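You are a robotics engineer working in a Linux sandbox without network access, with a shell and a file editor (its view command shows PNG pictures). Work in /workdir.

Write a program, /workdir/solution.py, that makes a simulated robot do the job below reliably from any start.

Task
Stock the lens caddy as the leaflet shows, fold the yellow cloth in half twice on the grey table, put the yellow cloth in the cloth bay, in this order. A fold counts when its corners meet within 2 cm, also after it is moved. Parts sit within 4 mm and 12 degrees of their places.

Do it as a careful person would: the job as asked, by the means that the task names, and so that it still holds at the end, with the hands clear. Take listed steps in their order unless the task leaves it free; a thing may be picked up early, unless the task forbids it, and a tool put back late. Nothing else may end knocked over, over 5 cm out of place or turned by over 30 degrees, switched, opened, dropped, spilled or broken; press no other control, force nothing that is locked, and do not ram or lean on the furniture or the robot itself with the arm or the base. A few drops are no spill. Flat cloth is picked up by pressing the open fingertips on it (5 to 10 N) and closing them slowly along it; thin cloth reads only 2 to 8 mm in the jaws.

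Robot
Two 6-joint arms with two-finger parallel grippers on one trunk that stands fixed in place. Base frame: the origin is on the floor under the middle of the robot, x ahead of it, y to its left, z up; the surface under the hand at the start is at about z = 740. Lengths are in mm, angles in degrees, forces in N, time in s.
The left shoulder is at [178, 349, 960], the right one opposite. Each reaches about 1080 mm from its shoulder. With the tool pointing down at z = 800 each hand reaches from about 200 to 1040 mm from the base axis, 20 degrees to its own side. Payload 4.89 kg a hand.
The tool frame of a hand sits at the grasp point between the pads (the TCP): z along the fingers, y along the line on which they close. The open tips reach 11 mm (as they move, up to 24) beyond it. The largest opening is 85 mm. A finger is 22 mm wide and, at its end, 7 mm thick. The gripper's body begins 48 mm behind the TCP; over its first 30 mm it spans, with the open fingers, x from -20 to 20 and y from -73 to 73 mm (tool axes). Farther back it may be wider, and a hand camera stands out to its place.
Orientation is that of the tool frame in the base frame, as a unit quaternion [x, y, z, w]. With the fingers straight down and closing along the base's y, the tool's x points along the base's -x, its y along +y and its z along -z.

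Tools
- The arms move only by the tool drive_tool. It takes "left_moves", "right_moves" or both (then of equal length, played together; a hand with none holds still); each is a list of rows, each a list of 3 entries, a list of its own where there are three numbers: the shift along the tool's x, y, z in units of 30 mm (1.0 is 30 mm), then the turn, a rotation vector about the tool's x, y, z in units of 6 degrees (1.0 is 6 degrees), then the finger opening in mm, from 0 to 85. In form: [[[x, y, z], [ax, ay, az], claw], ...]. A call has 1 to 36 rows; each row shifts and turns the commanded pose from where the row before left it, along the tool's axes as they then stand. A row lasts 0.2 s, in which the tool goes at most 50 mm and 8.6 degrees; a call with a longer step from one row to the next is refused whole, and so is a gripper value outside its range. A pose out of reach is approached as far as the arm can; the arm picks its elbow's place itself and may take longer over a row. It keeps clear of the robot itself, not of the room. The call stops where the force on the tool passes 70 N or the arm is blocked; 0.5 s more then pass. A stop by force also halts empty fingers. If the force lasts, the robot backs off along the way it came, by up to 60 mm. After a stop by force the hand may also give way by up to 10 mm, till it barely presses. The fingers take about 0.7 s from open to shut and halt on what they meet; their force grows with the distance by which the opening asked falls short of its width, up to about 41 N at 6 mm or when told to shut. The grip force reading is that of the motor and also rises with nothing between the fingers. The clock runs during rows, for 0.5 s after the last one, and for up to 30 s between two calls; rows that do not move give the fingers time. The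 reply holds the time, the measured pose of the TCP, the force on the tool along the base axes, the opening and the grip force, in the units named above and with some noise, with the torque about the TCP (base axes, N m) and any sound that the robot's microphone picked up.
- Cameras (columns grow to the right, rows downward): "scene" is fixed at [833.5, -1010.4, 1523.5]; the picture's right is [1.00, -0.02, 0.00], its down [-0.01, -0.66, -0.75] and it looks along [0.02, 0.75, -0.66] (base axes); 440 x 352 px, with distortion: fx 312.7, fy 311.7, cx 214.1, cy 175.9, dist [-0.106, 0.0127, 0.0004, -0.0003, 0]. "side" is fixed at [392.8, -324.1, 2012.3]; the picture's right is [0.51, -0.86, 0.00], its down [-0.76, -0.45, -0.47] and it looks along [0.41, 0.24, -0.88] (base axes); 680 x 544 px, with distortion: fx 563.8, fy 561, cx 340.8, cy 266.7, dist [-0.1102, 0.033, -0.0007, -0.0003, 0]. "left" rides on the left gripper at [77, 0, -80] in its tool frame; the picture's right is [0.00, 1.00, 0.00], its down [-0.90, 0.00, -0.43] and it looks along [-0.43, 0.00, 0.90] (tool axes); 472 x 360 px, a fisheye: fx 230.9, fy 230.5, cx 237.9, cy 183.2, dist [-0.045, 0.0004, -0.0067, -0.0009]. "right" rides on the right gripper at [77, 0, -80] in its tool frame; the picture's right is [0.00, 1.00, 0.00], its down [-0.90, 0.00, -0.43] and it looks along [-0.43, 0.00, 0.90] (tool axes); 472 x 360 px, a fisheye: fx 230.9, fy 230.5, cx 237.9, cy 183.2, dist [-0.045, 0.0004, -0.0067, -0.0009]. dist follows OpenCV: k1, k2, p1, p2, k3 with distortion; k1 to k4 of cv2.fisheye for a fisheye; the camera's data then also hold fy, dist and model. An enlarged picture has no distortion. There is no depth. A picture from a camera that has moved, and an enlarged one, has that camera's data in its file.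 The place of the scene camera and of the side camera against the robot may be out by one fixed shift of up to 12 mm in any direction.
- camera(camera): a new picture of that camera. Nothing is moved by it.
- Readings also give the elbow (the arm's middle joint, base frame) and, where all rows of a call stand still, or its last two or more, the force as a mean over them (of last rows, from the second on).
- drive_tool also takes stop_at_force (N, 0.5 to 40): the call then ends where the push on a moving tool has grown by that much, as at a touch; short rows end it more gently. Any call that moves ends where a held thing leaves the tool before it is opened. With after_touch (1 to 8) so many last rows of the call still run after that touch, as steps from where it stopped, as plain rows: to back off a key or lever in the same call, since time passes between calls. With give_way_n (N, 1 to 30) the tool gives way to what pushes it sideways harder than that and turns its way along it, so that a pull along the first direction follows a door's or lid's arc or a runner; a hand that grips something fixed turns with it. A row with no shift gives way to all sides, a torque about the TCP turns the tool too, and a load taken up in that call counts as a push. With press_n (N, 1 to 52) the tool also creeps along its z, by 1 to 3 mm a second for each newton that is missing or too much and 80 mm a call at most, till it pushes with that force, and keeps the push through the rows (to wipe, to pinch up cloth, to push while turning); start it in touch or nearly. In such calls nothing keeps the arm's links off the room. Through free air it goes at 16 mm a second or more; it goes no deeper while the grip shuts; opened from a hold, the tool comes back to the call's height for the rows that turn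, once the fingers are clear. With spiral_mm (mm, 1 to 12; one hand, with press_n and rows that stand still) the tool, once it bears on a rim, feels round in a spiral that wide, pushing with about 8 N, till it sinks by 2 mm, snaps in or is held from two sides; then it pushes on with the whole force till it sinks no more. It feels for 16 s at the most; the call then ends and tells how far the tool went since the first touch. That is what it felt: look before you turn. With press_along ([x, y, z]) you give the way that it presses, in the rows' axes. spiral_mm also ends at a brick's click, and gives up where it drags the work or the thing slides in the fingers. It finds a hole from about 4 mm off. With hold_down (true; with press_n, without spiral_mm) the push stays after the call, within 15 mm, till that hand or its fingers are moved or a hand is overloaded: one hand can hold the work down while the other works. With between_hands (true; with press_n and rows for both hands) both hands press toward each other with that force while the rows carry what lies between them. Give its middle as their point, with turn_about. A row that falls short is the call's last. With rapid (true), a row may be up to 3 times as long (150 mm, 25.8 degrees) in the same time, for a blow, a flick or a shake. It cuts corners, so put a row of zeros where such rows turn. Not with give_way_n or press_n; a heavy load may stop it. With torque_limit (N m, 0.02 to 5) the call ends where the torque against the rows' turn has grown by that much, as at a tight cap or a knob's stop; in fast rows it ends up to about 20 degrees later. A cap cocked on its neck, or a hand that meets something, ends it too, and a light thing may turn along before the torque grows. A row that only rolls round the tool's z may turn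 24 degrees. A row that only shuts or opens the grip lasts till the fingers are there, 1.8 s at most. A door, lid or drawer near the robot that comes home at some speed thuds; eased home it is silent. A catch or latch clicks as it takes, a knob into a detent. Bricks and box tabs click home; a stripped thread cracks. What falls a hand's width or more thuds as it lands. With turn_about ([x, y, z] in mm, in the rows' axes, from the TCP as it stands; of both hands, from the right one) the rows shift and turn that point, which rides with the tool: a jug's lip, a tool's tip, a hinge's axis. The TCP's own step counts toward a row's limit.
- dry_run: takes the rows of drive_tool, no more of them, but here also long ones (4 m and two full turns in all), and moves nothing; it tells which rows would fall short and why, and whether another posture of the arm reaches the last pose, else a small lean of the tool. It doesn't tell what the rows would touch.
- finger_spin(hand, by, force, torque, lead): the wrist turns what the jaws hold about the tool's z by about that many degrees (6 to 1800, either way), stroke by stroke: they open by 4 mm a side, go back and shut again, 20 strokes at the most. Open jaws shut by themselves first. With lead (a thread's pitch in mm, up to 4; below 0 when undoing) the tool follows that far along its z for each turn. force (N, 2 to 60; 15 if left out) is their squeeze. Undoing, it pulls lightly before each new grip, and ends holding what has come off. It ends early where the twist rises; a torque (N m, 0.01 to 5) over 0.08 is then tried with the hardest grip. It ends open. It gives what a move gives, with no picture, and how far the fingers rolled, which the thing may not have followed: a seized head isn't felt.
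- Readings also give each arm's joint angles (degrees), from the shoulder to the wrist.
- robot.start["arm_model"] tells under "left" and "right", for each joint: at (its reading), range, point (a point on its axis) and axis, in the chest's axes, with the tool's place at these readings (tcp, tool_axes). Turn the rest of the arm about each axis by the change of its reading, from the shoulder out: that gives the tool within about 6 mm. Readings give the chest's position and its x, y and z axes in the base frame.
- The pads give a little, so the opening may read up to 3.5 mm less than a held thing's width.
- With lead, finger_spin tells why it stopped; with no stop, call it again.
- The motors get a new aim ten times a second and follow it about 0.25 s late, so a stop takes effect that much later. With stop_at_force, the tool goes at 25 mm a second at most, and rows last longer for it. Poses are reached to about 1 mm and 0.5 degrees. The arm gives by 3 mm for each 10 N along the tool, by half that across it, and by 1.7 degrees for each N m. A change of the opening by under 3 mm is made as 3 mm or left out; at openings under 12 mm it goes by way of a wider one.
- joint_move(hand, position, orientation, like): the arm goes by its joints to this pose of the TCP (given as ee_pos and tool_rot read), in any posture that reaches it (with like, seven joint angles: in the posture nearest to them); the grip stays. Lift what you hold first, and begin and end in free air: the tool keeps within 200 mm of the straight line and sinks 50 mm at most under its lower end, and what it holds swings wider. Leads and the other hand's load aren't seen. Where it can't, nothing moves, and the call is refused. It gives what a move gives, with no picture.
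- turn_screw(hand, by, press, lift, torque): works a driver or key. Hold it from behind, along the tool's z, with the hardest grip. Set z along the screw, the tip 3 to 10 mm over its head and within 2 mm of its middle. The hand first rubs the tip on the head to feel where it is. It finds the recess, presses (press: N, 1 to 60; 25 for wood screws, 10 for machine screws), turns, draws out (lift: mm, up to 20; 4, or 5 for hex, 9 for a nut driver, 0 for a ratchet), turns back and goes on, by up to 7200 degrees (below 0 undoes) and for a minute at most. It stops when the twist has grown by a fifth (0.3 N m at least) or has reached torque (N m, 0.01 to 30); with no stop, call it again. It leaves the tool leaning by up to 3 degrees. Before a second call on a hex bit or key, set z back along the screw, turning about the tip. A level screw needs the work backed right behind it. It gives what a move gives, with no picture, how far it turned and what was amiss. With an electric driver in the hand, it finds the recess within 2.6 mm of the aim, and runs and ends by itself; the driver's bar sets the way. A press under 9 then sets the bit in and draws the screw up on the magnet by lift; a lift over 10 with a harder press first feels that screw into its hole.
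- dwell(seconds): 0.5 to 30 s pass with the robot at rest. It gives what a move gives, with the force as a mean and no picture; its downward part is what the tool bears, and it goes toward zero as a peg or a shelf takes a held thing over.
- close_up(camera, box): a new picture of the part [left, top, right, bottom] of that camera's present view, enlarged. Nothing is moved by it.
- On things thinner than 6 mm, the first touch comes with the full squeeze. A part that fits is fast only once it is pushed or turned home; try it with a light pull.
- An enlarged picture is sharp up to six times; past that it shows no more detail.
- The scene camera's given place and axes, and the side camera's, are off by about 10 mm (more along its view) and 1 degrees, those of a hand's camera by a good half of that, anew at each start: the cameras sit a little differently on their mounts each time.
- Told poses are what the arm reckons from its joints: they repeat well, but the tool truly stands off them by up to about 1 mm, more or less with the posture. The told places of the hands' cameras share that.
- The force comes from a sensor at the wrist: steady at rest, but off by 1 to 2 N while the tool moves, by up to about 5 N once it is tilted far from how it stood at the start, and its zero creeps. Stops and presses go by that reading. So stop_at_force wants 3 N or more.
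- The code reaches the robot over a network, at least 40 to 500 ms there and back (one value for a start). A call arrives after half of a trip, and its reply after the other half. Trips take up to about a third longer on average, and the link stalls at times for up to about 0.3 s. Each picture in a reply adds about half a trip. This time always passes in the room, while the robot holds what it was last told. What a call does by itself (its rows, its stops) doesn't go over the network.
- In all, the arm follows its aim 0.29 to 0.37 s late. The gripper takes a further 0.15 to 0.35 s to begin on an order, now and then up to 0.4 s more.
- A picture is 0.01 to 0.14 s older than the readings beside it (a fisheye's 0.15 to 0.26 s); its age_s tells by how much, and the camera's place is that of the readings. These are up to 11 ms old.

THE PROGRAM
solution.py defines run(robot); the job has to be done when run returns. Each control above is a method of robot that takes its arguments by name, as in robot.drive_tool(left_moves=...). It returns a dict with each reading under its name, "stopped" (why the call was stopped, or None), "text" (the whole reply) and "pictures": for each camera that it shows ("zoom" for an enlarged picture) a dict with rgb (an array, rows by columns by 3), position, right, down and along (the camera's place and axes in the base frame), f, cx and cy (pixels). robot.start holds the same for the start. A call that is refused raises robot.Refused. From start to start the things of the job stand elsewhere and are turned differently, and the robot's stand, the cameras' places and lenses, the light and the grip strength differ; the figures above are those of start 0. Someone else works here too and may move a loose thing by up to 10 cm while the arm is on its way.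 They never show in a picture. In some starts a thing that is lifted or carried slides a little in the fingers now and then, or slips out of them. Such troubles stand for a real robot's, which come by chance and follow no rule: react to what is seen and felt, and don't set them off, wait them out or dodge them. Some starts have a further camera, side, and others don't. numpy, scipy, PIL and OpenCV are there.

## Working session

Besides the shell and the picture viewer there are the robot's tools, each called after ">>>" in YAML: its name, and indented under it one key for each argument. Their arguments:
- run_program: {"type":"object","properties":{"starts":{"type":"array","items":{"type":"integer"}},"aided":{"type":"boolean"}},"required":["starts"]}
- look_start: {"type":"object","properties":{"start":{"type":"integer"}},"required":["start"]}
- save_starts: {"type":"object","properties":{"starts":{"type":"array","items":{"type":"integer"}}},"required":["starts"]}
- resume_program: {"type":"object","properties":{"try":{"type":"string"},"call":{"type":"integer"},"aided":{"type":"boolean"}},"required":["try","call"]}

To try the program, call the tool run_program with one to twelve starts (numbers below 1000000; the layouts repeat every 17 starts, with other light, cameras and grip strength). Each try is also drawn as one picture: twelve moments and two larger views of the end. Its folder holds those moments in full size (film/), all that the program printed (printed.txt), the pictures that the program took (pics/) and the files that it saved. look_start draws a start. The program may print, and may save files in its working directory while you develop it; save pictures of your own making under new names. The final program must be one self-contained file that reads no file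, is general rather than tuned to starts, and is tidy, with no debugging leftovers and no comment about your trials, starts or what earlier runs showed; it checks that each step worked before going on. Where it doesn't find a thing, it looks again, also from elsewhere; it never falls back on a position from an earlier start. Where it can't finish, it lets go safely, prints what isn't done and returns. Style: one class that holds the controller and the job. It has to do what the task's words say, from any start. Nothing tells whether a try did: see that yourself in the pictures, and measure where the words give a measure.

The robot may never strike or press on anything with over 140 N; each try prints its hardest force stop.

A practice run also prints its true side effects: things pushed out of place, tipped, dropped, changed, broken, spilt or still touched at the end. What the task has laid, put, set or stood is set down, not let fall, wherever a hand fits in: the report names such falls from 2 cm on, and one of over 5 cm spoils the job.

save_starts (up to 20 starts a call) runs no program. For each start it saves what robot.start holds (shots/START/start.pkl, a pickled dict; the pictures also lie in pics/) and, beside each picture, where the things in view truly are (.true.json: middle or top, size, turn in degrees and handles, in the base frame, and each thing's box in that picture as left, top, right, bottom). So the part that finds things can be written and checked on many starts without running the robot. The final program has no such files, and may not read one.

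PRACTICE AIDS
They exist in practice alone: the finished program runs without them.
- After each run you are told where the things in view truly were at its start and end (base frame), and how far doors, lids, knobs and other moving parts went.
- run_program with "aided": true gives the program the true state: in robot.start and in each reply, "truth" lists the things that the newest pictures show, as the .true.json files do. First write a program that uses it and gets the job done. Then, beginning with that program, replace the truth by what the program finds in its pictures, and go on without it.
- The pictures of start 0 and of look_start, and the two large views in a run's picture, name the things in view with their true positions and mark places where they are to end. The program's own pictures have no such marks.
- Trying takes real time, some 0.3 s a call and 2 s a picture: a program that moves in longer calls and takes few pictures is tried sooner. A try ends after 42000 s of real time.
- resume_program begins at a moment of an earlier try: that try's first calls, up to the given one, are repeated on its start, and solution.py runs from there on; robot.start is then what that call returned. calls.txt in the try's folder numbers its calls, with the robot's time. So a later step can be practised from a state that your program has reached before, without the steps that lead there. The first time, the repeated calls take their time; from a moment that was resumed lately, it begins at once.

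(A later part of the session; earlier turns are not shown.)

View /tmp/a.png

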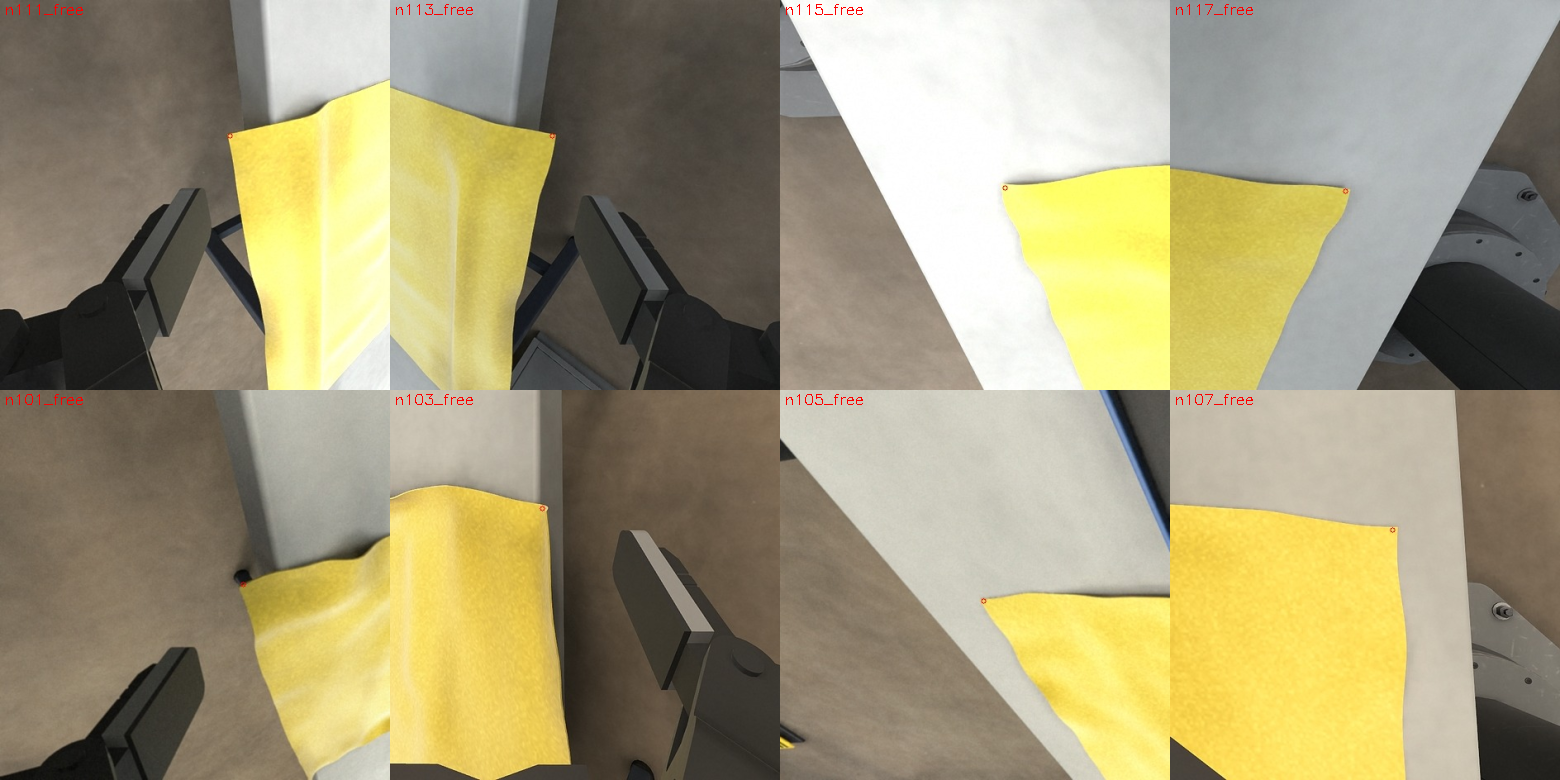

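```bash
cd /workdir && for s in 72 74 75 78 79 80 81 82; do echo "== $s"; grep -E 'STEP (fold|stow|draw)|tab |clamped|free corners|GIVE|NO FACE|PAIRS (placed|folds [12])' runs/047_start$s/log.txt | cut -c14-190 ; done
```

```text
== 72
c392  STEP fold 5 0.78
c399  tab left 19.88 -1.76 58.90 [384.4,58.7] [380.9,61.0,742.0] L 21.24
c400  tab right 7.89 1.01 -179.70 [395.5,-180.2] [393.8,-180.3,742.0] L 8.96
c408  STEP draw_in 6 0.78
c440  STEP fold 8 0.79
c447  tab left 18.54 -2.57 57.88 [385.8,57.5] [381.9,60.4,742.0] L 20.09
c448  tab right 11.71 -0.28 -181.62 [391.5,-181.3] [389.4,-182.9,742.0] L 12.93
c452  clamped 0 left 1.60 11.90 [-0.7, 0.1, 2.5] right 2.00 28.00 [0.2, 1.1, 2.2]
c456  free corners 0 blunt [8.8,6.5,1.2,-5.3] shifts [[3.7,3.5],[-2.3,2.5]] err [[-2.1,1.7,1.0]] [[-2.9,-0.9,1.0]]
c459  free corners 0 blunt [7.6,2.6,2.3,-7.1] shifts [[1.9,0.5],[-5.3,-0.1]] err [[-1.0,1.2,1.0]] [[-1.6,-0.8,1.0]]
c462  free corners 0 blunt [7.3,1.3,3.4,-8.9] shifts [[0.1,-0.1],[-2.8,-1.0]] err [[-0.1,1.3,1.0]] [[-0.8,0.1,1.0]]
c463  PAIRS placed ab 239 cd 244 | ad 25 bc 20 | ac 242 bd 243
c474  PAIRS folds 1 ab 237 cd 244 | ad 5 bc 3 | ac 240 bd 241
c490  PAIRS folds 1 ab 235 cd 238 | ad 6 bc 7 | ac 235 bd 238
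c490  STEP fold 10 0.50
c497  tab left 13.44 -9.86 2.57 [389.2,-0.0] [385.0,10.6,742.0] L 18.93
c498  tab right 16.32 -6.59 -121.77 [389.1,-121.1] [382.9,-127.9,742.0] L 19.44
c502  clamped 1 left 2.00 27.10 [-0.3, 0.6, 2.0] right 2.00 27.90 [0.6, 0.9, 1.5]
c506  free corners 1 blunt [4.8,4.3,0.2] shifts [[9.2,12.9],[-10.6,18.8]] err [[-1.4,0.6,1.0],[-3.4,-11.4,2.0]] [[15.9,107.0,2.0],[17.9,119.0,1.0]]
c509  free corners 1 blunt [2.2,2.6,-5.1] shifts [[1.4,0.7],[3.9,-1.5]] err [[-0.8,0.9,1.0],[-3.8,-12.1,2.0]] [[13.0,108.5,2.0],[39.0,112.5,73.0]]
c512  free corners 1 blunt [2.6,0.6,-8.5] shifts [[0.5,1.2],[-2.0,-1.6]] err [[-2.3,-0.4,1.0],[5.7,-5.4,33.0]] [[15.0,110.1,2.0],[25.0,118.1,33.0]]
c513  PAIRS placed ab 33 cd 31 | ad 13 bc 7 | ac 29 bd 33
c524  PAIRS folds 2 ab 2 cd 15 | ad 12 bc 4 | ac 5 bd 12
c540  PAIRS folds 2 ab 9 cd 15 | ad 12 bc 5 | ac 6 bd 14
c540  STEP stow 12 0.26
c553  clamped 2 left 3.20 10.50 [-2.0, 0.1, 1.4]
c558  PAIRS placed ab 20 cd 14 | ad 18 bc 8 | ac 12 bd 12
c570  PAIRS folds 2 ab 6 cd 13 | ad 14 bc 5 | ac 1 bd 13
== 74
c355  STEP fold 5 0.84
c362  tab left 17.74 -5.03 -60.21 [534.8,-62.5] [530.9,-56.6,742.0] L 20.09
c363  tab right 15.82 -2.89 -302.78 [538.8,-302.4] [534.0,-305.3,742.0] L 17.56
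c367  clamped 0 left 1.50 39.20 [1.3, -0.2, 2.7] right 1.50 38.60 [0.5, 0.5, 5.5]
c371  free corners 0 blunt [7.2,13.5,9.4,-4.8] shifts [[2.1,8.9],[4.2,18.3]] err [[-1.0,2.3,1.0]] [[2.4,-2.5,1.0]]
c371  GIVE UP 1.50 1.50
c404  STEP fold 7 1.00
c411  tab left 19.68 -0.94 -58.08 [533.2,-58.8] [530.8,-56.4,742.0] L 20.90
c412  tab right 15.79 -5.71 -303.40 [545.4,-306.4] [533.0,-307.5,742.0] L 18.58
c416  clamped 0 left 1.50 38.90 [1.4, -1.0, 4.0] right 1.50 7.70 [-0.4, 0.5, 0.2]
c420  free corners 0 blunt [4.9,5.1,1.2,12.1] shifts [[15.1,-5.1],[21.1,-3.9]] err [[-0.8,2.2,1.0]] [[-1.5,-1.7,1.0]]
c423  free corners 0 blunt [4.9,2.1,0.3,-6.6] shifts [[2.4,0.1],[-2.4,-1.5]] err [[-1.2,2.1,1.0]] [[-1.1,-1.3,1.0]]
c426  free corners 0 blunt [5.4,2.0,1.1,-9.9] shifts [[-0.9,-0.1],[-2.9,-0.8]] err [[-0.3,1.2,1.0]] [[0.8,-0.4,1.0]]
c427  PAIRS placed ab 249 cd 242 | ad 26 bc 27 | ac 248 bd 245
c438  PAIRS folds 1 ab 249 cd 248 | ad 1 bc 1 | ac 248 bd 249
c454  PAIRS folds 1 ab 245 cd 245 | ad 2 bc 2 | ac 244 bd 246
c454  STEP fold 9 0.51
c461  tab left 15.85 -12.13 -119.31 [540.7,-120.1] [530.4,-109.6,742.0] L 22.23
c462  tab right 18.39 -2.25 -243.29 [533.9,-242.4] [532.0,-246.3,742.0] L 19.88
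c466  clamped 1 left 2.00 20.60 [1.6, -0.1, 2.1] right 2.50 15.70 [-0.2, 0.2, 2.2]
c470  free corners 1 blunt [7.8,2.0,-9.5] shifts [[-0.5,7.2],[-6.3,9.5]] err [[-0.6,1.1,3.0],[1.4,3.1,2.0]] [[7.6,122.7,3.0],[9.6,124.7,2.0]]
c473  free corners 1 blunt [5.1,0.5,-8.0] shifts [[0.6,1.6],[1.0,-1.0]] err [[-1.2,-0.6,4.0],[0.8,1.4,2.0]] [[33.5,118.7,72.0],[6.5,123.7,4.0]]
c476  free corners 1 blunt [5.2,1.2,-8.7] shifts [[0.3,0.4],[-0.7,-0.2]] err [[0.5,1.0,1.0],[-1.5,-1.0,4.0]] [[17.3,122.0,33.0],[7.3,124.0,4.0]]
c477  PAIRS placed ab 28 cd 33 | ad 4 bc 3 | ac 30 bd 31
c488  PAIRS folds 2 ab 3 cd 3 | ad 3 bc 1 | ac 4 bd 2
c504  PAIRS folds 2 ab 3 cd 3 | ad 2 bc 3 | ac 4 bd 1
c504  STEP stow 11 0.27
c519  clamped 2 left 2.80 38.80 [1.5, -0.1, 5.8]
c524  PAIRS placed ab 2 cd 9 | ad 5 bc 3 | ac 5 bd 6
c536  PAIRS folds 2 ab 2 cd 2 | ad 2 bc 1 | ac 3 bd 1
== 75
c476  STEP fold 6 0.92
c483  tab left 16.58 -2.77 -13.78 [385.1,-15.3] [383.3,-10.4,742.0] L 18.26
c484  tab right 11.52 -19.12 -259.90 [393.6,-255.3] [379.1,-263.6,742.0] L 25.06
c488  clamped 0 left 1.60 31.70 [-0.6, -0.3, 3.6] right 2.30 24.30 [2.5, -1.0, 4.5]
c492  free corners 0 blunt [11.2,10.0,21.1,-2.9] shifts [[-14.3,-22.6],[6.1,0.1]] err [[7.7,6.4,16.0]] [[-0.5,-1.2,1.0]]
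c492  GIVE UP 1.60 2.10
c525  STEP draw_in 8 0.97
c557  STEP fold 10 0.97
c564  tab left 14.66 -5.74 -13.58 [390.5,-14.8] [384.2,-8.3,742.0] L 17.57
c565  tab right 22.30 8.62 -256.68 [382.0,-263.5] [382.6,-254.7,742.0] L 24.26
c569  clamped 0 left 1.60 13.80 [-0.1, -0.2, 4.2] right 1.60 32.10 [1.9, -0.9, 2.2]
c573  free corners 0 blunt [9.8,10.3,8.9,2.1] shifts [[11.1,-9.1],[10.5,-0.3]] err [[-3.0,2.7,1.0]] [[6.9,-3.1,19.0]]
c576  free corners 0 blunt [5.1,26.7,10.0,4.8] shifts [[-2.1,1.4],[13.8,3.5]] err [[-1.9,1.3,1.0]] [[-6.0,-5.6,20.0]]
c576  GIVE UP 1.60 1.60
c636  STEP fold 13 0.98
c643  tab left 24.10 15.47 -28.73 [378.8,-23.4] [381.2,-41.2,742.0] L 28.60
c644  tab right 12.61 -7.12 -268.92 [391.1,-267.5] [383.6,-270.8,742.0] L 16.57
c648  clamped 0 left 1.60 31.50 [-0.3, -0.7, 4.6] right 1.60 31.80 [2.0, -0.4, 1.1]
c652  free corners 0 blunt [10.0,4.4,2.2,-13.8] shifts [[-10.6,9.2],[-4.8,11.2]] err [[-2.3,2.6,4.0]] [[-1.1,-2.2,1.0]]
c655  free corners 0 blunt [9.0,1.0,1.7,-9.3] shifts [[-0.5,-0.7],[-0.3,-1.2]] err [[-1.8,3.3,4.0]] [[-0.8,-1.1,1.0]]
c658  free corners 0 blunt [10.1,0.0,1.8,-8.9] shifts [[0.1,-0.7],[-0.7,-0.6]] err [[-1.9,3.9,4.0]] [[-0.0,-0.4,1.0]]
c659  PAIRS placed ab 22 cd 29 | ad 243 bc 243 | ac 244 bd 244
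c670  PAIRS folds 1 ab 1 cd 8 | ad 246 bc 243 | ac 244 bd 245
c686  PAIRS folds 1 ab 5 cd 8 | ad 246 bc 242 | ac 245 bd 243
c686  STEP fold 15 0.52
c693  tab left 15.01 -3.96 -16.08 [385.1,-18.1] [384.4,-12.0,742.0] L 17.15
c694  tab right 17.17 -1.85 -141.06 [384.8,-140.4] [382.7,-144.2,742.0] L 18.60
c698  clamped 1 left 2.10 32.10 [-0.3, 0.0, 4.1] right 2.10 32.20 [1.1, 1.5, 2.6]
c702  free corners 1 blunt [10.6,5.2,-4.5] shifts [[4.5,5.1],[-9.7,11.0]] err [[-2.0,1.0,4.0],[-0.0,4.0,1.0]] [[10.7,120.1,4.0],[12.7,123.1,1.0]]
c705  free corners 1 blunt [5.7,3.0,-4.9] shifts [[4.1,2.2],[0.8,0.3]] err [[-1.1,1.8,1.0],[-3.1,-0.2,4.0]] [[34.9,114.7,72.0],[38.9,114.7,67.0]]
c708  free corners 1 blunt [6.0,1.6,-9.0] shifts [[-0.3,1.4],[0.0,0.0]] err [[-0.8,0.4,1.0],[-3.8,-1.6,5.0]] [[11.9,120.7,5.0],[20.9,119.7,32.0]]
c709  PAIRS placed ab 5 cd 4 | ad 31 bc 25 | ac 29 bd 27
c720  PAIRS folds 2 ab 2 cd 4 | ad 4 bc 4 | ac 4 bd 2
c736  PAIRS folds 2 ab 4 cd 10 | ad 12 bc 6 | ac 8 bd 8
c736  STEP stow 17 0.27
c749  clamped 2 left 3.10 31.60 [2.7, -0.2, 11.7]
c754  PAIRS placed ab 4 cd 12 | ad 17 bc 4 | ac 6 bd 13
== 78
c326  STEP draw_in 4 0.75
c358  STEP fold 6 0.78
c365  tab left 14.33 -11.19 44.67 [488.9,41.1] [481.0,51.0,742.0] L 20.48
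c366  tab right 15.38 -6.57 -206.77 [488.9,-204.8] [482.8,-211.5,742.0] L 18.61
c370  clamped 0 left 1.60 21.00 [1.3, -0.1, 4.4] right 1.60 20.60 [1.3, -1.0, 3.4]
c374  free corners 0 blunt [3.5,6.0,9.9,7.1] shifts [[16.1,2.9],[5.1,13.1]] err [[2.8,4.4,11.0]] [[-1.4,-0.3,1.0]]
c377  free corners 0 blunt [14.3,5.1,10.0,-1.9] shifts [[7.1,-1.5],[-1.4,-0.8]] err [[-4.3,6.0,10.0]] [[0.0,0.4,1.0]]
c380  free corners 0 blunt [7.4,6.2,8.7,-6.4] shifts [[2.6,1.3],[0.1,0.1]] err [[-5.0,2.7,14.0]] [[-0.1,0.3,1.0]]
c381  PAIRS placed ab 14 cd 26 | ad 246 bc 247 | ac 247 bd 247
c392  PAIRS folds 1 ab 3 cd 5 | ad 246 bc 253 | ac 252 bd 248
c408  PAIRS folds 1 ab 3 cd 5 | ad 243 bc 250 | ac 248 bd 245
c408  STEP fold 8 0.51
c415  tab left 15.07 -9.36 0.29 [488.9,-0.8] [481.1,6.1,742.0] L 19.87
c416  tab right 16.86 -0.13 -122.10 [484.9,-121.6] [484.0,-124.5,742.0] L 18.00
c420  clamped 1 left 2.00 20.70 [0.9, 0.1, 5.9] right 2.40 20.60 [0.2, -1.0, 2.7]
c424  free corners 1 blunt [11.7,3.2,-3.3] shifts [[5.7,12.5],[-9.6,16.8]] err [[-2.3,2.3,1.0],[-6.3,-7.7,2.0]] [[11.0,110.3,2.0],[15.0,120.3,1.0]]
c427  free corners 1 blunt [5.3,2.0,-5.5] shifts [[3.5,1.6],[2.4,0.6]] err [[-1.8,1.7,1.0],[-6.8,-8.3,2.0]] [[11.6,110.6,2.0],[43.6,110.6,65.0]]
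c430  free corners 1 blunt [6.0,1.0,-9.6] shifts [[-0.7,1.0],[-0.6,0.0]] err [[-1.1,0.6,1.0],[7.9,-2.4,30.0]] [[10.2,110.6,1.0],[30.2,115.6,24.0]]
c431  PAIRS placed ab 11 cd 6 | ad 31 bc 30 | ac 34 bd 27
c442  PAIRS folds 2 ab 10 cd 5 | ad 15 bc 7 | ac 13 bd 8
c458  PAIRS folds 2 ab 11 cd 5 | ad 17 bc 9 | ac 15 bd 10
c458  STEP stow 10 0.27
c471  clamped 2 left 3.60 21.10 [2.1, -0.1, 8.9]
c476  PAIRS placed ab 12 cd 7 | ad 12 bc 15 | ac 14 bd 8
c488  PAIRS folds 2 ab 10 cd 5 | ad 16 bc 7 | ac 16 bd 6
== 79
c364  STEP draw_in 4 0.87
c396  STEP fold 6 0.88
c403  tab left 4.58 0.91 -99.35 [497.4,-99.6] [496.5,-98.7,742.0] L 5.70
c404  tab right 16.55 -24.10 -346.07 [492.4,-341.9] [475.5,-352.8,742.0] L 31.91
c412  STEP draw_in 7 0.88
c444  STEP fold 9 0.90
c451  tab left 11.56 -4.62 -112.83 [492.1,-114.2] [487.0,-109.5,742.0] L 14.32
c452  tab right 18.21 -8.72 -358.96 [486.1,-356.3] [479.2,-362.2,742.0] L 22.13
c456  clamped 0 left 1.50 36.90 [0.3, -0.4, -0.7] right 1.50 36.80 [2.3, -0.5, 1.6]
c460  free corners 0 blunt [4.6,7.1,3.5,1.9] shifts [[-4.9,-8.1],[10.9,-3.6]] err [[0.8,2.9,6.0]] [[-0.8,-1.4,2.0]]
c463  free corners 0 blunt [1.6,6.3,3.1,-1.5] shifts [[-6.0,0.1],[7.5,1.5]] err [[-2.2,2.8,4.0]] [[0.7,-1.9,2.0]]
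c466  free corners 0 blunt [3.1,7.2,2.2,-8.3] shifts [[-0.5,0.2],[0.7,-0.6]] err [[-1.7,2.6,4.0]] [[0.0,-1.3,2.0]]
c467  PAIRS placed ab 246 cd 248 | ad 28 bc 17 | ac 250 bd 246
c478  PAIRS folds 1 ab 246 cd 248 | ad 10 bc 5 | ac 246 bd 247
c494  PAIRS folds 1 ab 247 cd 248 | ad 11 bc 5 | ac 247 bd 248
c494  STEP fold 11 0.51
c501  tab left 18.71 -2.34 -179.95 [483.7,-180.6] [481.6,-175.8,742.0] L 20.21
c502  tab right 14.77 3.52 -299.45 [485.5,-298.7] [487.6,-298.6,742.0] L 15.85
c506  clamped 1 left 2.00 13.90 [-1.6, -0.6, -0.7] right 2.50 19.30 [2.8, -0.6, 3.8]
c510  free corners 1 blunt [5.6,3.7,-7.9] shifts [[0.1,0.9],[1.1,-2.9]] err [[-1.0,3.1,2.0],[-3.0,3.1,3.0]] [[0.3,126.3,3.0],[2.3,126.3,2.0]]
c513  free corners 1 blunt [3.5,4.4,-6.8] shifts [[2.2,1.8],[-2.1,1.3]] err [[0.8,1.3,2.0],[-1.2,2.3,3.0]] [[31.4,106.1,69.0],[29.4,119.1,72.0]]
c516  free corners 1 blunt [4.4,5.3,-8.8] shifts [[0.2,0.7],[-1.0,-0.2]] err [[0.6,0.6,2.0],[-1.4,1.6,3.0]] [[15.4,109.2,29.0],[14.4,122.2,33.0]]
c517  PAIRS placed ab 31 cd 32 | ad 13 bc 2 | ac 31 bd 31
c528  PAIRS folds 2 ab 3 cd 10 | ad 10 bc 3 | ac 1 bd 10
c544  PAIRS folds 2 ab 7 cd 9 | ad 11 bc 3 | ac 7 bd 11
c544  STEP stow 13 0.27
c557  clamped 2 left 3.50 13.00 [1.9, -0.5, 4.6]
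c562  PAIRS placed ab 12 cd 10 | ad 13 bc 6 | ac 9 bd 14
c574  PAIRS folds 2 ab 2 cd 9 | ad 13 bc 4 | ac 4 bd 11
== 80
c490  STEP fold 4 0.72
c497  tab left 13.43 -13.58 -161.87 [548.1,-161.2] [532.4,-154.1,742.0] L 21.57
c498  tab right 1.62 0.90 -408.20 [550.8,-407.7] [550.2,-408.8,742.0] L 2.96
c576  STEP fold 8 1.00
c583  tab left 14.46 -0.51 -115.52 [538.3,-116.4] [536.9,-114.1,742.0] L 15.68
c584  tab right 17.53 -0.34 -362.64 [535.7,-362.1] [533.8,-364.0,742.0] L 18.68
c588  clamped 0 left 1.70 28.80 [0.0, -0.9, 4.0] right 1.70 28.60 [-0.9, 0.0, 6.3]
c592  free corners 0 blunt [6.2,4.3,5.0,-8.9] shifts [[0.1,-6.2],[-4.3,-1.3]] err [[-2.3,0.8,1.0]] [[-2.9,-1.1,1.0]]
c595  free corners 0 blunt [3.4,4.0,3.8,-8.8] shifts [[0.2,0.1],[-2.2,-1.0]] err [[-1.6,0.6,1.0]] [[-1.7,-0.0,1.0]]
c598  free corners 0 blunt [4.3,4.9,3.1,-8.7] shifts [[0.3,0.3],[-1.6,-0.4]] err [[-1.9,0.4,1.0]] [[-2.0,0.3,1.0]]
c599  PAIRS placed ab 24 cd 25 | ad 244 bc 245 | ac 246 bd 245
c610  PAIRS folds 1 ab 5 cd 3 | ad 245 bc 247 | ac 247 bd 245
c626  PAIRS folds 1 ab 5 cd 8 | ad 240 bc 245 | ac 246 bd 240
c626  STEP fold 10 0.51
c633  tab left 14.18 -7.74 -178.13 [537.3,-181.2] [534.4,-171.5,742.0] L 18.20
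c634  tab right 16.88 -1.77 -300.93 [535.8,-300.0] [533.9,-303.9,742.0] L 18.30
c638  clamped 1 left 1.90 28.60 [-0.2, -1.6, 3.5] right 2.40 19.50 [-1.1, 0.1, 3.9]
c642  free corners 1 blunt [12.3,5.9,-4.6] shifts [[4.4,10.1],[-8.4,16.6]] err [[-3.1,-3.9,9.0],[0.9,5.1,1.0]] [[9.6,112.3,9.0],[13.6,121.3,1.0]]
c645  free corners 1 blunt [6.0,0.8,-5.0] shifts [[3.5,3.5],[4.0,-1.6]] err [[-1.6,1.5,1.0],[-6.6,-6.5,9.0]] [[5.6,114.9,9.0],[30.6,111.9,72.0]]
c648  free corners 1 blunt [4.0,0.9,-9.6] shifts [[-0.8,-0.1],[-0.6,-0.0]] err [[-0.9,1.6,1.0],[4.1,-3.4,33.0]] [[7.2,113.9,10.0],[16.2,117.9,33.0]]
c649  PAIRS placed ab 13 cd 6 | ad 21 bc 31 | ac 23 bd 27
c660  PAIRS folds 2 ab 12 cd 3 | ad 10 bc 5 | ac 8 bd 1
c676  PAIRS folds 2 ab 13 cd 3 | ad 10 bc 10 | ac 9 bd 7
c676  STEP stow 12 0.27
c689  clamped 2 left 3.10 10.00 [0.2, -0.7, 3.5]
c694  PAIRS placed ab 14 cd 11 | ad 9 bc 19 | ac 13 bd 8
c706  PAIRS folds 2 ab 11 cd 3 | ad 10 bc 4 | ac 11 bd 1
== 81
c436  STEP draw_in 4 0.92
c495  STEP fold 7 0.93
c502  tab left 19.18 -4.17 58.17 [534.9,57.3] [529.9,61.8,742.0] L 21.15
c503  tab right 17.90 -8.34 -181.47 [536.1,-178.9] [529.3,-186.8,742.0] L 21.67
c507  clamped 0 left 1.50 6.20 [-0.5, -1.7, 0.7] right 1.50 32.20 [0.0, 0.0, 0.3]
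c511  free corners 0 blunt [9.3,3.1,1.4,-3.7] shifts [[5.3,-1.9],[2.7,-0.5]] err [[1.0,1.7,7.0]] [[-1.0,-2.1,1.0]]
c514  free corners 0 blunt [11.1,2.7,0.0,-5.4] shifts [[3.6,-0.8],[-0.2,-2.2]] err [[-2.6,2.5,7.0]] [[-0.8,0.1,1.0]]
c517  free corners 0 blunt [11.3,2.2,1.5,-8.5] shifts [[0.5,1.3],[-1.2,-0.2]] err [[-3.1,2.2,5.0]] [[0.4,0.3,1.0]]
c518  PAIRS placed ab 26 cd 26 | ad 243 bc 232 | ac 241 bd 236
c529  PAIRS folds 1 ab 1 cd 6 | ad 243 bc 243 | ac 244 bd 242
c545  PAIRS folds 1 ab 1 cd 13 | ad 237 bc 243 | ac 242 bd 237
c545  STEP fold 9 0.51
c552  tab left 14.71 -10.38 -2.16 [532.4,-7.9] [532.1,6.7,742.0] L 20.23
c553  tab right 17.21 5.78 -120.34 [535.9,-122.2] [536.1,-117.1,742.0] L 18.62
c557  clamped 1 left 2.00 31.70 [0.5, -0.7, 6.0] right 2.40 22.20 [0.6, -0.7, 3.8]
c561  free corners 1 blunt [11.1,2.0,-0.3] shifts [[8.7,7.5],[-1.5,6.0]] err [[-0.6,-1.3,2.0],[-1.6,1.7,1.0]] [[11.3,118.3,2.0],[10.3,121.3,1.0]]
c564  free corners 1 blunt [6.0,4.3,-7.7] shifts [[1.3,1.2],[1.0,-1.0]] err [[-0.9,0.5,1.0],[0.1,-2.5,2.0]] [[35.3,111.4,71.0],[12.3,119.4,2.0]]
c567  free corners 1 blunt [5.3,4.9,-8.9] shifts [[0.1,0.9],[-1.1,0.4]] err [[-1.0,-0.4,1.0],[1.0,-3.4,2.0]] [[20.4,114.0,30.0],[14.4,119.0,2.0]]
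c568  PAIRS placed ab 4 cd 7 | ad 27 bc 30 | ac 29 bd 28
c579  PAIRS folds 2 ab 4 cd 8 | ad 6 bc 8 | ac 7 bd 2
c595  PAIRS folds 2 ab 4 cd 10 | ad 7 bc 15 | ac 13 bd 6
c595  STEP stow 11 0.26
c608  clamped 2 left 3.30 32.40 [1.3, -1.1, 6.5]
c613  PAIRS placed ab 8 cd 7 | ad 6 bc 15 | ac 9 bd 11
c625  PAIRS folds 2 ab 3 cd 6 | ad 5 bc 9 | ac 8 bd 5
== 82
c321  STEP fold 4 0.79
c328  tab left 15.35 -9.86 -34.18 [540.6,-36.9] [531.9,-28.0,742.0] L 20.39
c329  tab right 15.78 -16.61 -282.23 [539.9,-276.9] [530.8,-290.6,742.0] L 25.40
c333  clamped 0 left 1.70 34.00 [-1.1, 1.2, 3.8] right 1.70 33.80 [2.0, -1.0, 1.8]
c337  free corners 0 blunt [2.8,3.5,4.5,-22.9] shifts [[-13.9,-2.1],[-14.1,2.4]] err [[-1.2,2.3,1.0]] [[-2.0,-1.2,1.0]]
c340  free corners 0 blunt [1.3,1.4,2.9,-6.8] shifts [[-3.0,0.8],[2.2,-0.7]] err [[-0.2,1.5,1.0]] [[-2.2,-0.5,1.0]]
c343  free corners 0 blunt [1.0,3.1,2.9,-10.2] shifts [[-1.9,-0.2],[-1.2,-0.3]] err [[-0.3,0.8,1.0]] [[-2.0,0.8,1.0]]
c344  PAIRS placed ab 24 cd 27 | ad 246 bc 244 | ac 246 bd 246
c355  PAIRS folds 1 ab 9 cd 5 | ad 247 bc 251 | ac 250 bd 248
c371  PAIRS folds 1 ab 10 cd 5 | ad 243 bc 248 | ac 246 bd 244
c371  STEP fold 6 0.52
c378  tab left 16.42 -0.85 -97.38 [536.8,-98.0] [535.0,-95.1,742.0] L 17.67
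c379  tab right 16.48 -7.81 -219.91 [538.2,-218.7] [533.4,-226.6,742.0] L 20.18
c383  clamped 1 left 2.30 16.30 [-0.5, 0.2, 0.9] right 2.00 33.70 [1.0, -0.6, 4.6]
c387  free corners 1 blunt [5.2,2.1,-9.1] shifts [[-5.8,-9.0],[-0.1,-6.6]] err [[7.4,-119.6,3.0],[5.4,-120.6,1.0]] [[-0.8,0.5,3.0],[-2.8,-0.5,1.0]]
c390  free corners 1 blunt [3.0,0.1,-8.1] shifts [[0.8,0.9],[0.9,-1.1]] err [[31.6,-108.6,70.0],[7.6,-120.6,3.0]] [[-0.7,1.6,3.0],[-2.7,-0.4,1.0]]
c393  free corners 1 blunt [3.0,0.1,-9.7] shifts [[-0.7,-0.2],[-0.7,-0.3]] err [[16.3,-110.4,30.0],[8.3,-120.4,4.0]] [[-0.0,2.0,4.0],[-2.0,-0.0,1.0]]
c394  PAIRS placed ab 10 cd 3 | ad 26 bc 32 | ac 28 bd 29
c405  PAIRS folds 2 ab 9 cd 1 | ad 2 bc 9 | ac 2 bd 7
c421  PAIRS folds 2 ab 9 cd 5 | ad 2 bc 12 | ac 6 bd 8
c421  STEP stow 8 0.27
c434  clamped 2 left 2.90 33.40 [0.4, 1.1, 3.3]
c439  PAIRS placed ab 6 cd 5 | ad 4 bc 12 | ac 8 bd 7
c451  PAIRS folds 2 ab 6 cd 2 | ad 3 bc 7 | ac 3 bd 5
```

```bash
cd /workdir && cat src/50_stock.py
```

```text
    # ------------------------------------------------------- stocking the caddy

    def obstacles(self, name):
        """Points on the caddy and on every part but this one."""
        top = self.plane(-CADDY_HALF, CADDY_HALF + 1, 7.0, CADDY_TOP).reshape(-1, 3)
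        wall = (CADDY_HALF - np.abs(top[:, :2])).min(1) < 5
        foam = top[top[:, 1] < BAY_MIDDLE[1] - BAY_HALF[1]] - (CADDY_TOP - FOAM_TOP) * UP
        parts = [self.surface(other, body) for other, body in self.parts.items() if other != name]
        return np.vstack([self.in_caddy(top[wall]), self.in_caddy(foam), self.heap, *parts])

    def grasp(self, name, foot, yaw, pitch):
        """The pose that has an upright part at this place between the pads."""
        height, width = PARTS[name]["hold"]
        pose = np.array([0, 0, 0, yaw, pitch, 0], float)
        lean = np.radians(abs(pitch))
        pinch = foot + (height + 10 * np.cos(lean) + 11 * np.sin(lean)) * UP
        pose[:3] = pinch - self.attitude(pose).apply((self.tip_length(width) - 10) * UP)
        return pose

    def room(self, pose, opening, points):
        """The room round the working hand on its way down to a pose, up to 12 mm; below zero it can't go there."""
        way = [self.raised(pose, by) for by in (0, 15, 35, 60, 125)]
        if self.corners(pose, opening)[:, 2].min() < TABLE_Z + 1:
            return -1.0
        if not all(self.fits(WORKER, passed, 0, opening) for passed in way):
            return -1.0
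        return min(12.0, *(self.gap(passed, opening, points) for passed in way[:4]))

    def roomiest(self, name, pose_at, opening):
        """Of the poses that a function gives for each yaw, the one with the most room, and that room."""
        place = pose_at(0)[:3]
        points = self.obstacles(name)
        points = points[np.linalg.norm(points[:, :2] - place[:2], axis=1) < 260]
        poses = {turn: pose_at(self.bearing(WORKER, place) + turn) for turn in range(-140, 141, 10)}
        rooms = {turn: self.room(pose, opening, points) - abs(turn - self.slant) / 100 for turn, pose in poses.items()}
        turn = max(rooms, key=rooms.get)
        return rooms[turn], poses[turn]

    def plan(self, name):
        """The pose and opening with which to pick a part so that it can also be set into its hole."""
        width, plans = PARTS[name]["hold"][1], []
        for pitch in (0, 10, -10, 20, -20, 30, 40):
            put = self.roomiest(name, lambda yaw: self.grasp(name, self.hole(name), yaw, pitch), width + RELEASE)[0]
            for spare in (18, 9):
                room, pose = self.roomiest(name, lambda yaw: self.grasp(name, self.parts[name][0], yaw, pitch), width + spare)
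                if room > -0.9:
                    plans.append((min(room, put + 2, spare / 2) - abs(pitch) / 10, pose, width + spare))
            if plans and max(plan[0] for plan in plans) > 5:
                break
        self.note("plan", name, *max(plans, key=lambda plan: plan[0], default=[None]))
        return max(plans, key=lambda plan: plan[0])[1:] if plans else None

    def unmoved(self, picture):
        """Whether the loose parts in this picture still are where they were seen."""
        for name, body in self.parts.items():
            clear = self.without(picture, set(self.parts) - {name})
            if name not in self.stocked and self.shows(clear, self.surface(name, body)):
                if self.search(picture, self.part_shape(name), body, 8, 2.0)[1] < 0.2:
                    self.note("moved", name, picture=picture, shape=self.part_shape(name), body=body)
                    return False
        return True

    def pick(self, name):
        """Takes an upright part up; tells whether it is in the hand."""
        found = self.inspect(name, self.parts[name], 14)
        if found is None or not self.unmoved(self.look(WORKER)):
            return False
        self.parts[name] = found
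        plan = self.plan(name)
        if plan is None:
            return False
        pose, self.opening[WORKER] = plan
        height = PARTS[name]["hold"][0]
        if self.travel(WORKER, self.raised(pose, CARRY - height), pose[2] + CARRY, rest=2):
            return False
        for rise in (self.height(name) + 8 - height, 0):
            found = self.fit_part(name, self.look(WORKER, self.around(name, self.parts[name], 8)), self.parts[name], 8)
            if found is not None:
                self.parts[name] = found
                pose = self.grasp(name, found[0], *pose[3:5])
            if found is None or self.lower(self.raised(pose, rise)) > 2:
                self.go(WORKER, self.raised(pose, CARRY))
                return False
        return self.take(name)

    def lower(self, pose, step=5.0):
        """Brings the working hand over a pose and down to it till it touches; returns the height left."""
        over = np.r_[pose[:2], self.pose(WORKER)[2], pose[3:]]
        self.go(WORKER, over, pose, step=step, rest=2, stop_at_force=6)
        return self.pose(WORKER)[2] - pose[2]

    def take(self, name):
        """Shuts the fingers on a part and lifts it; tells whether it came along."""
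        self.jaws({WORKER: PARTS[name]["hold"][1] - SQUEEZE}, 5)
        self.note("grip", name, self.width(WORKER), self.now[WORKER + "_grip_force"], self.now[WORKER + "_force"])
        here, (foot, rotation) = self.pose(WORKER), self.parts[name]
        back = self.attitude(here).inv()
        axis = self.unit(back.apply(rotation.apply(UP)) * [1, 0, 1])
        swing = Rotation.from_euler("y", np.arctan2(axis[0], axis[2]))
        self.held, self.in_hand = name, (back.apply(foot - here[:3]) * [1, 0, 1], swing)
        if self.holds():
            self.go(WORKER, self.raised(here, 10), step=5.0)
        if self.holds():
            self.go(WORKER, self.raised(here, TABLE_Z + CARRY - min(foot[2], here[2])), step=25.0, rest=2)
        return self.holds()

    def holds(self):
        """Whether the jaws still stand on the part. If they don't, the hand is opened and drawn up."""
        if self.held and "left the tool" in (self.now["stopped"] or ""):
            self.jaws({WORKER: self.opening[WORKER]}, 4)
        if self.held and not self.opening[WORKER] + 1.0 < self.width(WORKER) < PARTS[self.held]["hold"][1] + 7:
            self.note("LOST", self.held, self.width(WORKER), self.pose(WORKER))
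            self.let_go()
        return self.held is not None

    def let_go(self):
        """Opens the fingers a little and draws them straight up."""
        self.jaws({WORKER: max(PARTS[self.held]["hold"][1], self.width(WORKER)) + RELEASE}, 4)
        self.held = None
        here = self.pose(WORKER)
        self.go(WORKER, self.raised(here, max(0.0, TABLE_Z + 165 - here[2])), step=25.0, rest=2)

    def carried(self):
        """The held part as it stands in the room now."""
        pose = self.pose(WORKER)
        rotation = self.attitude(pose)
        self.parts[self.held] = pose[:3] + rotation.apply(self.in_hand[0]), rotation * self.in_hand[1]
        return self.parts[self.held]

    def fit_held(self, picture):
        """Sees how far the part has slid in the fingers; tells whether it could be made out."""
        name = self.held
        pose, outline = self.pose(WORKER), self.part_shape(name)
        rotation = self.attitude(pose)
        pinch, (foot, upright) = pose[:3] + rotation.apply(12 * UP), self.carried()
        squash = max(0.0, 1 - (self.width(WORKER) + 1.2) / PARTS[name]["hold"][1])
        across = upright.inv().apply(rotation.apply([0, 1, 0]))

        def shape(picture, body):
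            points, tangents, _ = outline(picture, body)
            points = points - squash * np.outer(points @ across, across)
            telling = np.abs(tangents @ across) > 0.6
            telling |= np.arange(len(points)) % 4 == 0
            return points[telling], tangents[telling], {}

        slides = self.plane((-8, -8), (8.1, 18), 1.0, 0)[..., [0, 2, 1]]
        fits = []
        for tilt in (0, -6, 6, -12, 12, -18, 18):
            swing = Rotation.from_rotvec(rotation.apply([0, tilt, 0]), degrees=True)
            start = pinch + swing.apply(foot - pinch), swing * upright
            scores = self.sweep(picture, shape, start, rotation.apply(slides.reshape(-1, 3)), 1.0)
            scores = scores.reshape(slides.shape[:2])
            peaks = scores == ndimage.maximum_filter(scores, 4)
            for slide in slides[peaks][np.argsort(-scores[peaks])[:1 if tilt else 4]]:
                body = start[0] + rotation.apply(slide), start[1]
                body, quality = self.align(picture, shape, body, [0.5, 0, 0.5, 0, 1 if tilt else 0, 0], (1.0,), rotation)
                score = self.sweep(picture, shape, body, np.zeros((1, 3)), 0.5)[0] + quality / 3
                score -= np.abs(upright.inv().apply(rotation.apply(slide))) @ [0.035, 0.035, 0.003]
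                fits.append((score - (0.09 + 0.004 * abs(tilt) if tilt else 0), quality, tilt, body))
        score, quality, tilt, body = max(fits, key=lambda fit: fit[0])
        self.note("held", name, score, quality, rotation.inv().apply(body[0] - foot), tilt, self.width(WORKER), picture=picture, shape=shape, body=body)
        self.dev_held(name, picture, body, foot, upright)
        if score < 0.45:
            return False
        self.in_hand = rotation.inv().apply(body[0] - pose[:3]), rotation.inv() * body[1]
        self.carried()
        return True

    def placing(self, foot, yaw, tilt=0.0):
        """The pose at this yaw that has the held part's foot at a place, upright or at a tilt."""
        axis = self.in_hand[1].apply(UP)
        upright = np.degrees(np.arctan2(-axis[0], -axis[2]))
        pose = np.array([0, 0, 0, yaw, upright - np.sign(upright) * tilt, 0])
        pose[:3] = foot - self.attitude(pose).apply(self.in_hand[0])
        return pose

    def insert(self):
        """Sets the held part into its hole; tells whether it went home."""
        name = self.held
        for _ in range(2):
            room, pose = self.roomiest(name, lambda yaw: self.placing(self.hole(name), yaw), PARTS[name]["hold"][1] + RELEASE)
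            pose = self.raised(pose, CARRY)
            if room < -0.9 or self.travel(WORKER, pose, pose[2], step=30.0, rest=2) or not self.holds():
                return False
            picture = self.look(WORKER)
            self.fit_held(picture)
            if self.follow_caddy(picture, 12):
                break
            self.find_things()
        else:
            return False
        for rise in (FOAM_TOP + 8, FOAM_TOP + 2):
            if self.lower(self.placing(self.hole(name) + rise * UP, pose[3])) > 2:
                self.go(WORKER, self.raised(self.pose(WORKER), 6), rest=2)
            if not self.holds():
                return False
            view = [self.around(name, self.carried(), 8), self.around(name, (self.hole(name), self.caddy[1]), 30)]
            picture = self.look(WORKER, np.vstack(view))
            self.fit_held(picture)
            if not self.follow_caddy(picture, 4) and not self.follow_caddy(self.look(WORKER), 8):
                return False
        home = self.placing(self.hole(name), pose[3])
        self.settle(WORKER, self.raised(home, FOAM_TOP))
        left = self.lower(self.raised(home, -4), 2.0) - 4
        self.note("insert", name, self.pose(WORKER) - home, self.now[WORKER + "_force"])
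        if left > SUNK and self.holds():
            down = self.attitude(home).inv().apply(-UP).tolist()
            self.drive({WORKER: self.still(WORKER, 4)}, press_n=9, spiral_mm=4, press_along=down)
            self.note("spiral", self.pose(WORKER) - home)
        return self.holds() and self.pose(WORKER)[2] < home[2] + SUNK

    def alone(self, name, picture):
        """The picture with the other parts that could stand before this one marked as hiding it."""
        return self.without(picture, [other for other in self.parts if other != name and self.height(other) > self.height(name) - 25])

    def in_hole(self, name, picture):
        """Whether a picture shows a part standing at its hole."""
        score = self.search(self.alone(name, picture), self.part_shape(name), (self.hole(name), Rotation.identity()), 6, 2.0)[1]
        self.note("in hole", name, score)
        return score > 0.3

    def seated(self, name, picture):
        """Whether a picture shows a part sitting upright at the bottom of its hole."""
        shape, home = self.part_shape(name), (self.hole(name), Rotation.identity())
        self.parts[name] = home
        clear = self.alone(name, picture)
        body, quality = self.align(clear, shape, home, [1, 1, 2, 1, 1, 0])
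        score = self.sweep(clear, shape, body, np.zeros((1, 3)), 1.5)[0]
        top = self.height(name) * UP
        miss = body[0] + body[1].apply(top) - home[0] - top
        self.note("seated", name, score, quality, miss, self.tilt(body), picture=picture, shape=shape, body=body)
        return quality > 0.72 and score > 0.25 and np.hypot(*miss[:2]) < 5.5 and miss[2] < 8 and self.tilt(body) < 8

    def check_seat(self, name):
        """Looks, from one side after another, whether a part sits in its hole, and keeps the count."""
        home = self.hole(name), self.caddy[1]
        self.stocked.discard(name)
        for turn in (0, 90, -90):
            if self.go_see(home[0] + 40 * UP, 240, turn, 15) and self.seated(name, self.look(WORKER, self.around(name, home, 15))):
                self.stocked.add(name)
                return True
        return False

    def set_down(self):
        """Stands the held part on a free place of the table, or lays it there if it can't be turned so far."""
        name, here = self.held, self.pose(WORKER)
        self.go(WORKER, self.raised(here, max(0.0, TRAVEL_Z - here[2])), step=25.0, rest=2)
        if not self.holds():
            return
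        self.fit_held(self.look(WORKER))
        tilt, radius = (0, 0) if abs(self.placing(here[:3], 0)[4]) < 72 else (90, PARTS[name]["hole"][2] - 1)
        places = self.plane(self.table[1] - [np.ptp(self.table[:, 0]) - 70, 680], self.table[1] - 70, 20.0, TABLE_Z).reshape(-1, 3)
        free = np.linalg.norm(places[:, None, :2] - self.obstacles(name)[::3, :2], axis=-1).min(1)
        free *= [self.ground(place) == TABLE_Z for place in places]
        order = np.argsort(np.linalg.norm(places - here[:3], axis=1) / 20 - np.minimum(free, 85))
        options = [self.roomiest(name, lambda yaw: self.placing(place + radius * UP, yaw, tilt), PARTS[name]["hold"][1] + RELEASE)
                   for place in places[order[:24:3]]]
        pose = max(options, key=lambda option: min(option[0], 8))[1]
        self.travel(WORKER, self.raised(pose, CARRY), step=25.0, rest=2)
        if self.holds():
            self.fit_held(self.look(WORKER))
            pose = self.placing(self.carried()[0] * [1, 1, 0] + (TABLE_Z + radius) * UP, pose[3], tilt)
            self.lower(self.raised(pose, 12))
            self.lower(self.raised(pose, -12), 2.0)
        if self.holds():
            self.note("set down", name, self.carried()[0], self.tilt(self.carried()), self.pose(WORKER))
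            self.let_go()

    def take_fallen(self, name):
        """Takes a fallen part up in a way that lets the hand turn it upright; tells whether it is held."""
        body, (height, width) = self.parts[name], PARTS[name]["hold"]
        axis, points, plans = body[1].apply(UP), self.obstacles(name), []
        floor = self.surface(name, body)[:, 2].min() + 2.5
        for yaw in self.wrap(self.heading(axis) + np.arange(0, 360, 30), self.bearing(WORKER, body[0])):
            ahead, aside, up = self.turn(-yaw).apply(axis)
            swing = np.degrees(np.arctan2(ahead, up))
            swing -= 90 * np.sign(swing) * (abs(swing) > 125)
            for pitch, along, spare in product(range(-60, 61, 10), (8, 0, 16), (22, 12)):
                if abs(aside) < 0.1 and -66 < pitch + swing < 52:
                    pose = np.array([0, 0, 0, yaw, pitch, 0], float)
                    pose[:3] = body[0] + (height + along) * axis - self.attitude(pose).apply((self.tip_length(width) - 10) * UP)
                    lift = max(0.0, floor - self.corners(pose, width)[:32, 2].min())
                    room = self.room(self.raised(pose, lift), width + spare, points)
                    ease = min(room, spare / 2) - max(abs(pitch), abs(pitch + swing)) / 10 - abs(along - 8) / 8
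                    plans += [(ease, self.raised(pose, lift), width + spare)] if room >= 0 else []
        self.note("fallen plan", name, *max(plans, key=lambda plan: plan[0], default=[None]))
        if not plans:
            return False
        _, pose, self.opening[WORKER] = max(plans, key=lambda plan: plan[0])
        if self.travel(WORKER, self.raised(pose, CARRY)) or self.lower(pose) > 4:
            self.go(WORKER, self.raised(pose, CARRY))
            return False
        return self.take(name)

    def stock(self, name):
        """Puts one part into its hole; tells whether it sits there."""
        for attempt in range(10):
            self.slant = self.chance.uniform(-60, 60) * (attempt > 1)
            if attempt or name not in self.parts:
                self.opening[WORKER] = 85.0
                self.note("again", name, picture=self.look(WORKER))
                self.find_things()
            if name not in self.parts:
                if attempt > 1:
                    return False
            elif np.linalg.norm(self.parts[name][0] - self.hole(name)) < 6 and self.check_seat(name):
                return True
            elif self.tilt(self.parts[name]) > 8:
                self.take_fallen(name)
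            elif self.pick(name) and self.insert():
                self.let_go()
                if self.check_seat(name):
                    return True
            if self.holds():
                self.set_down()
        return False
```

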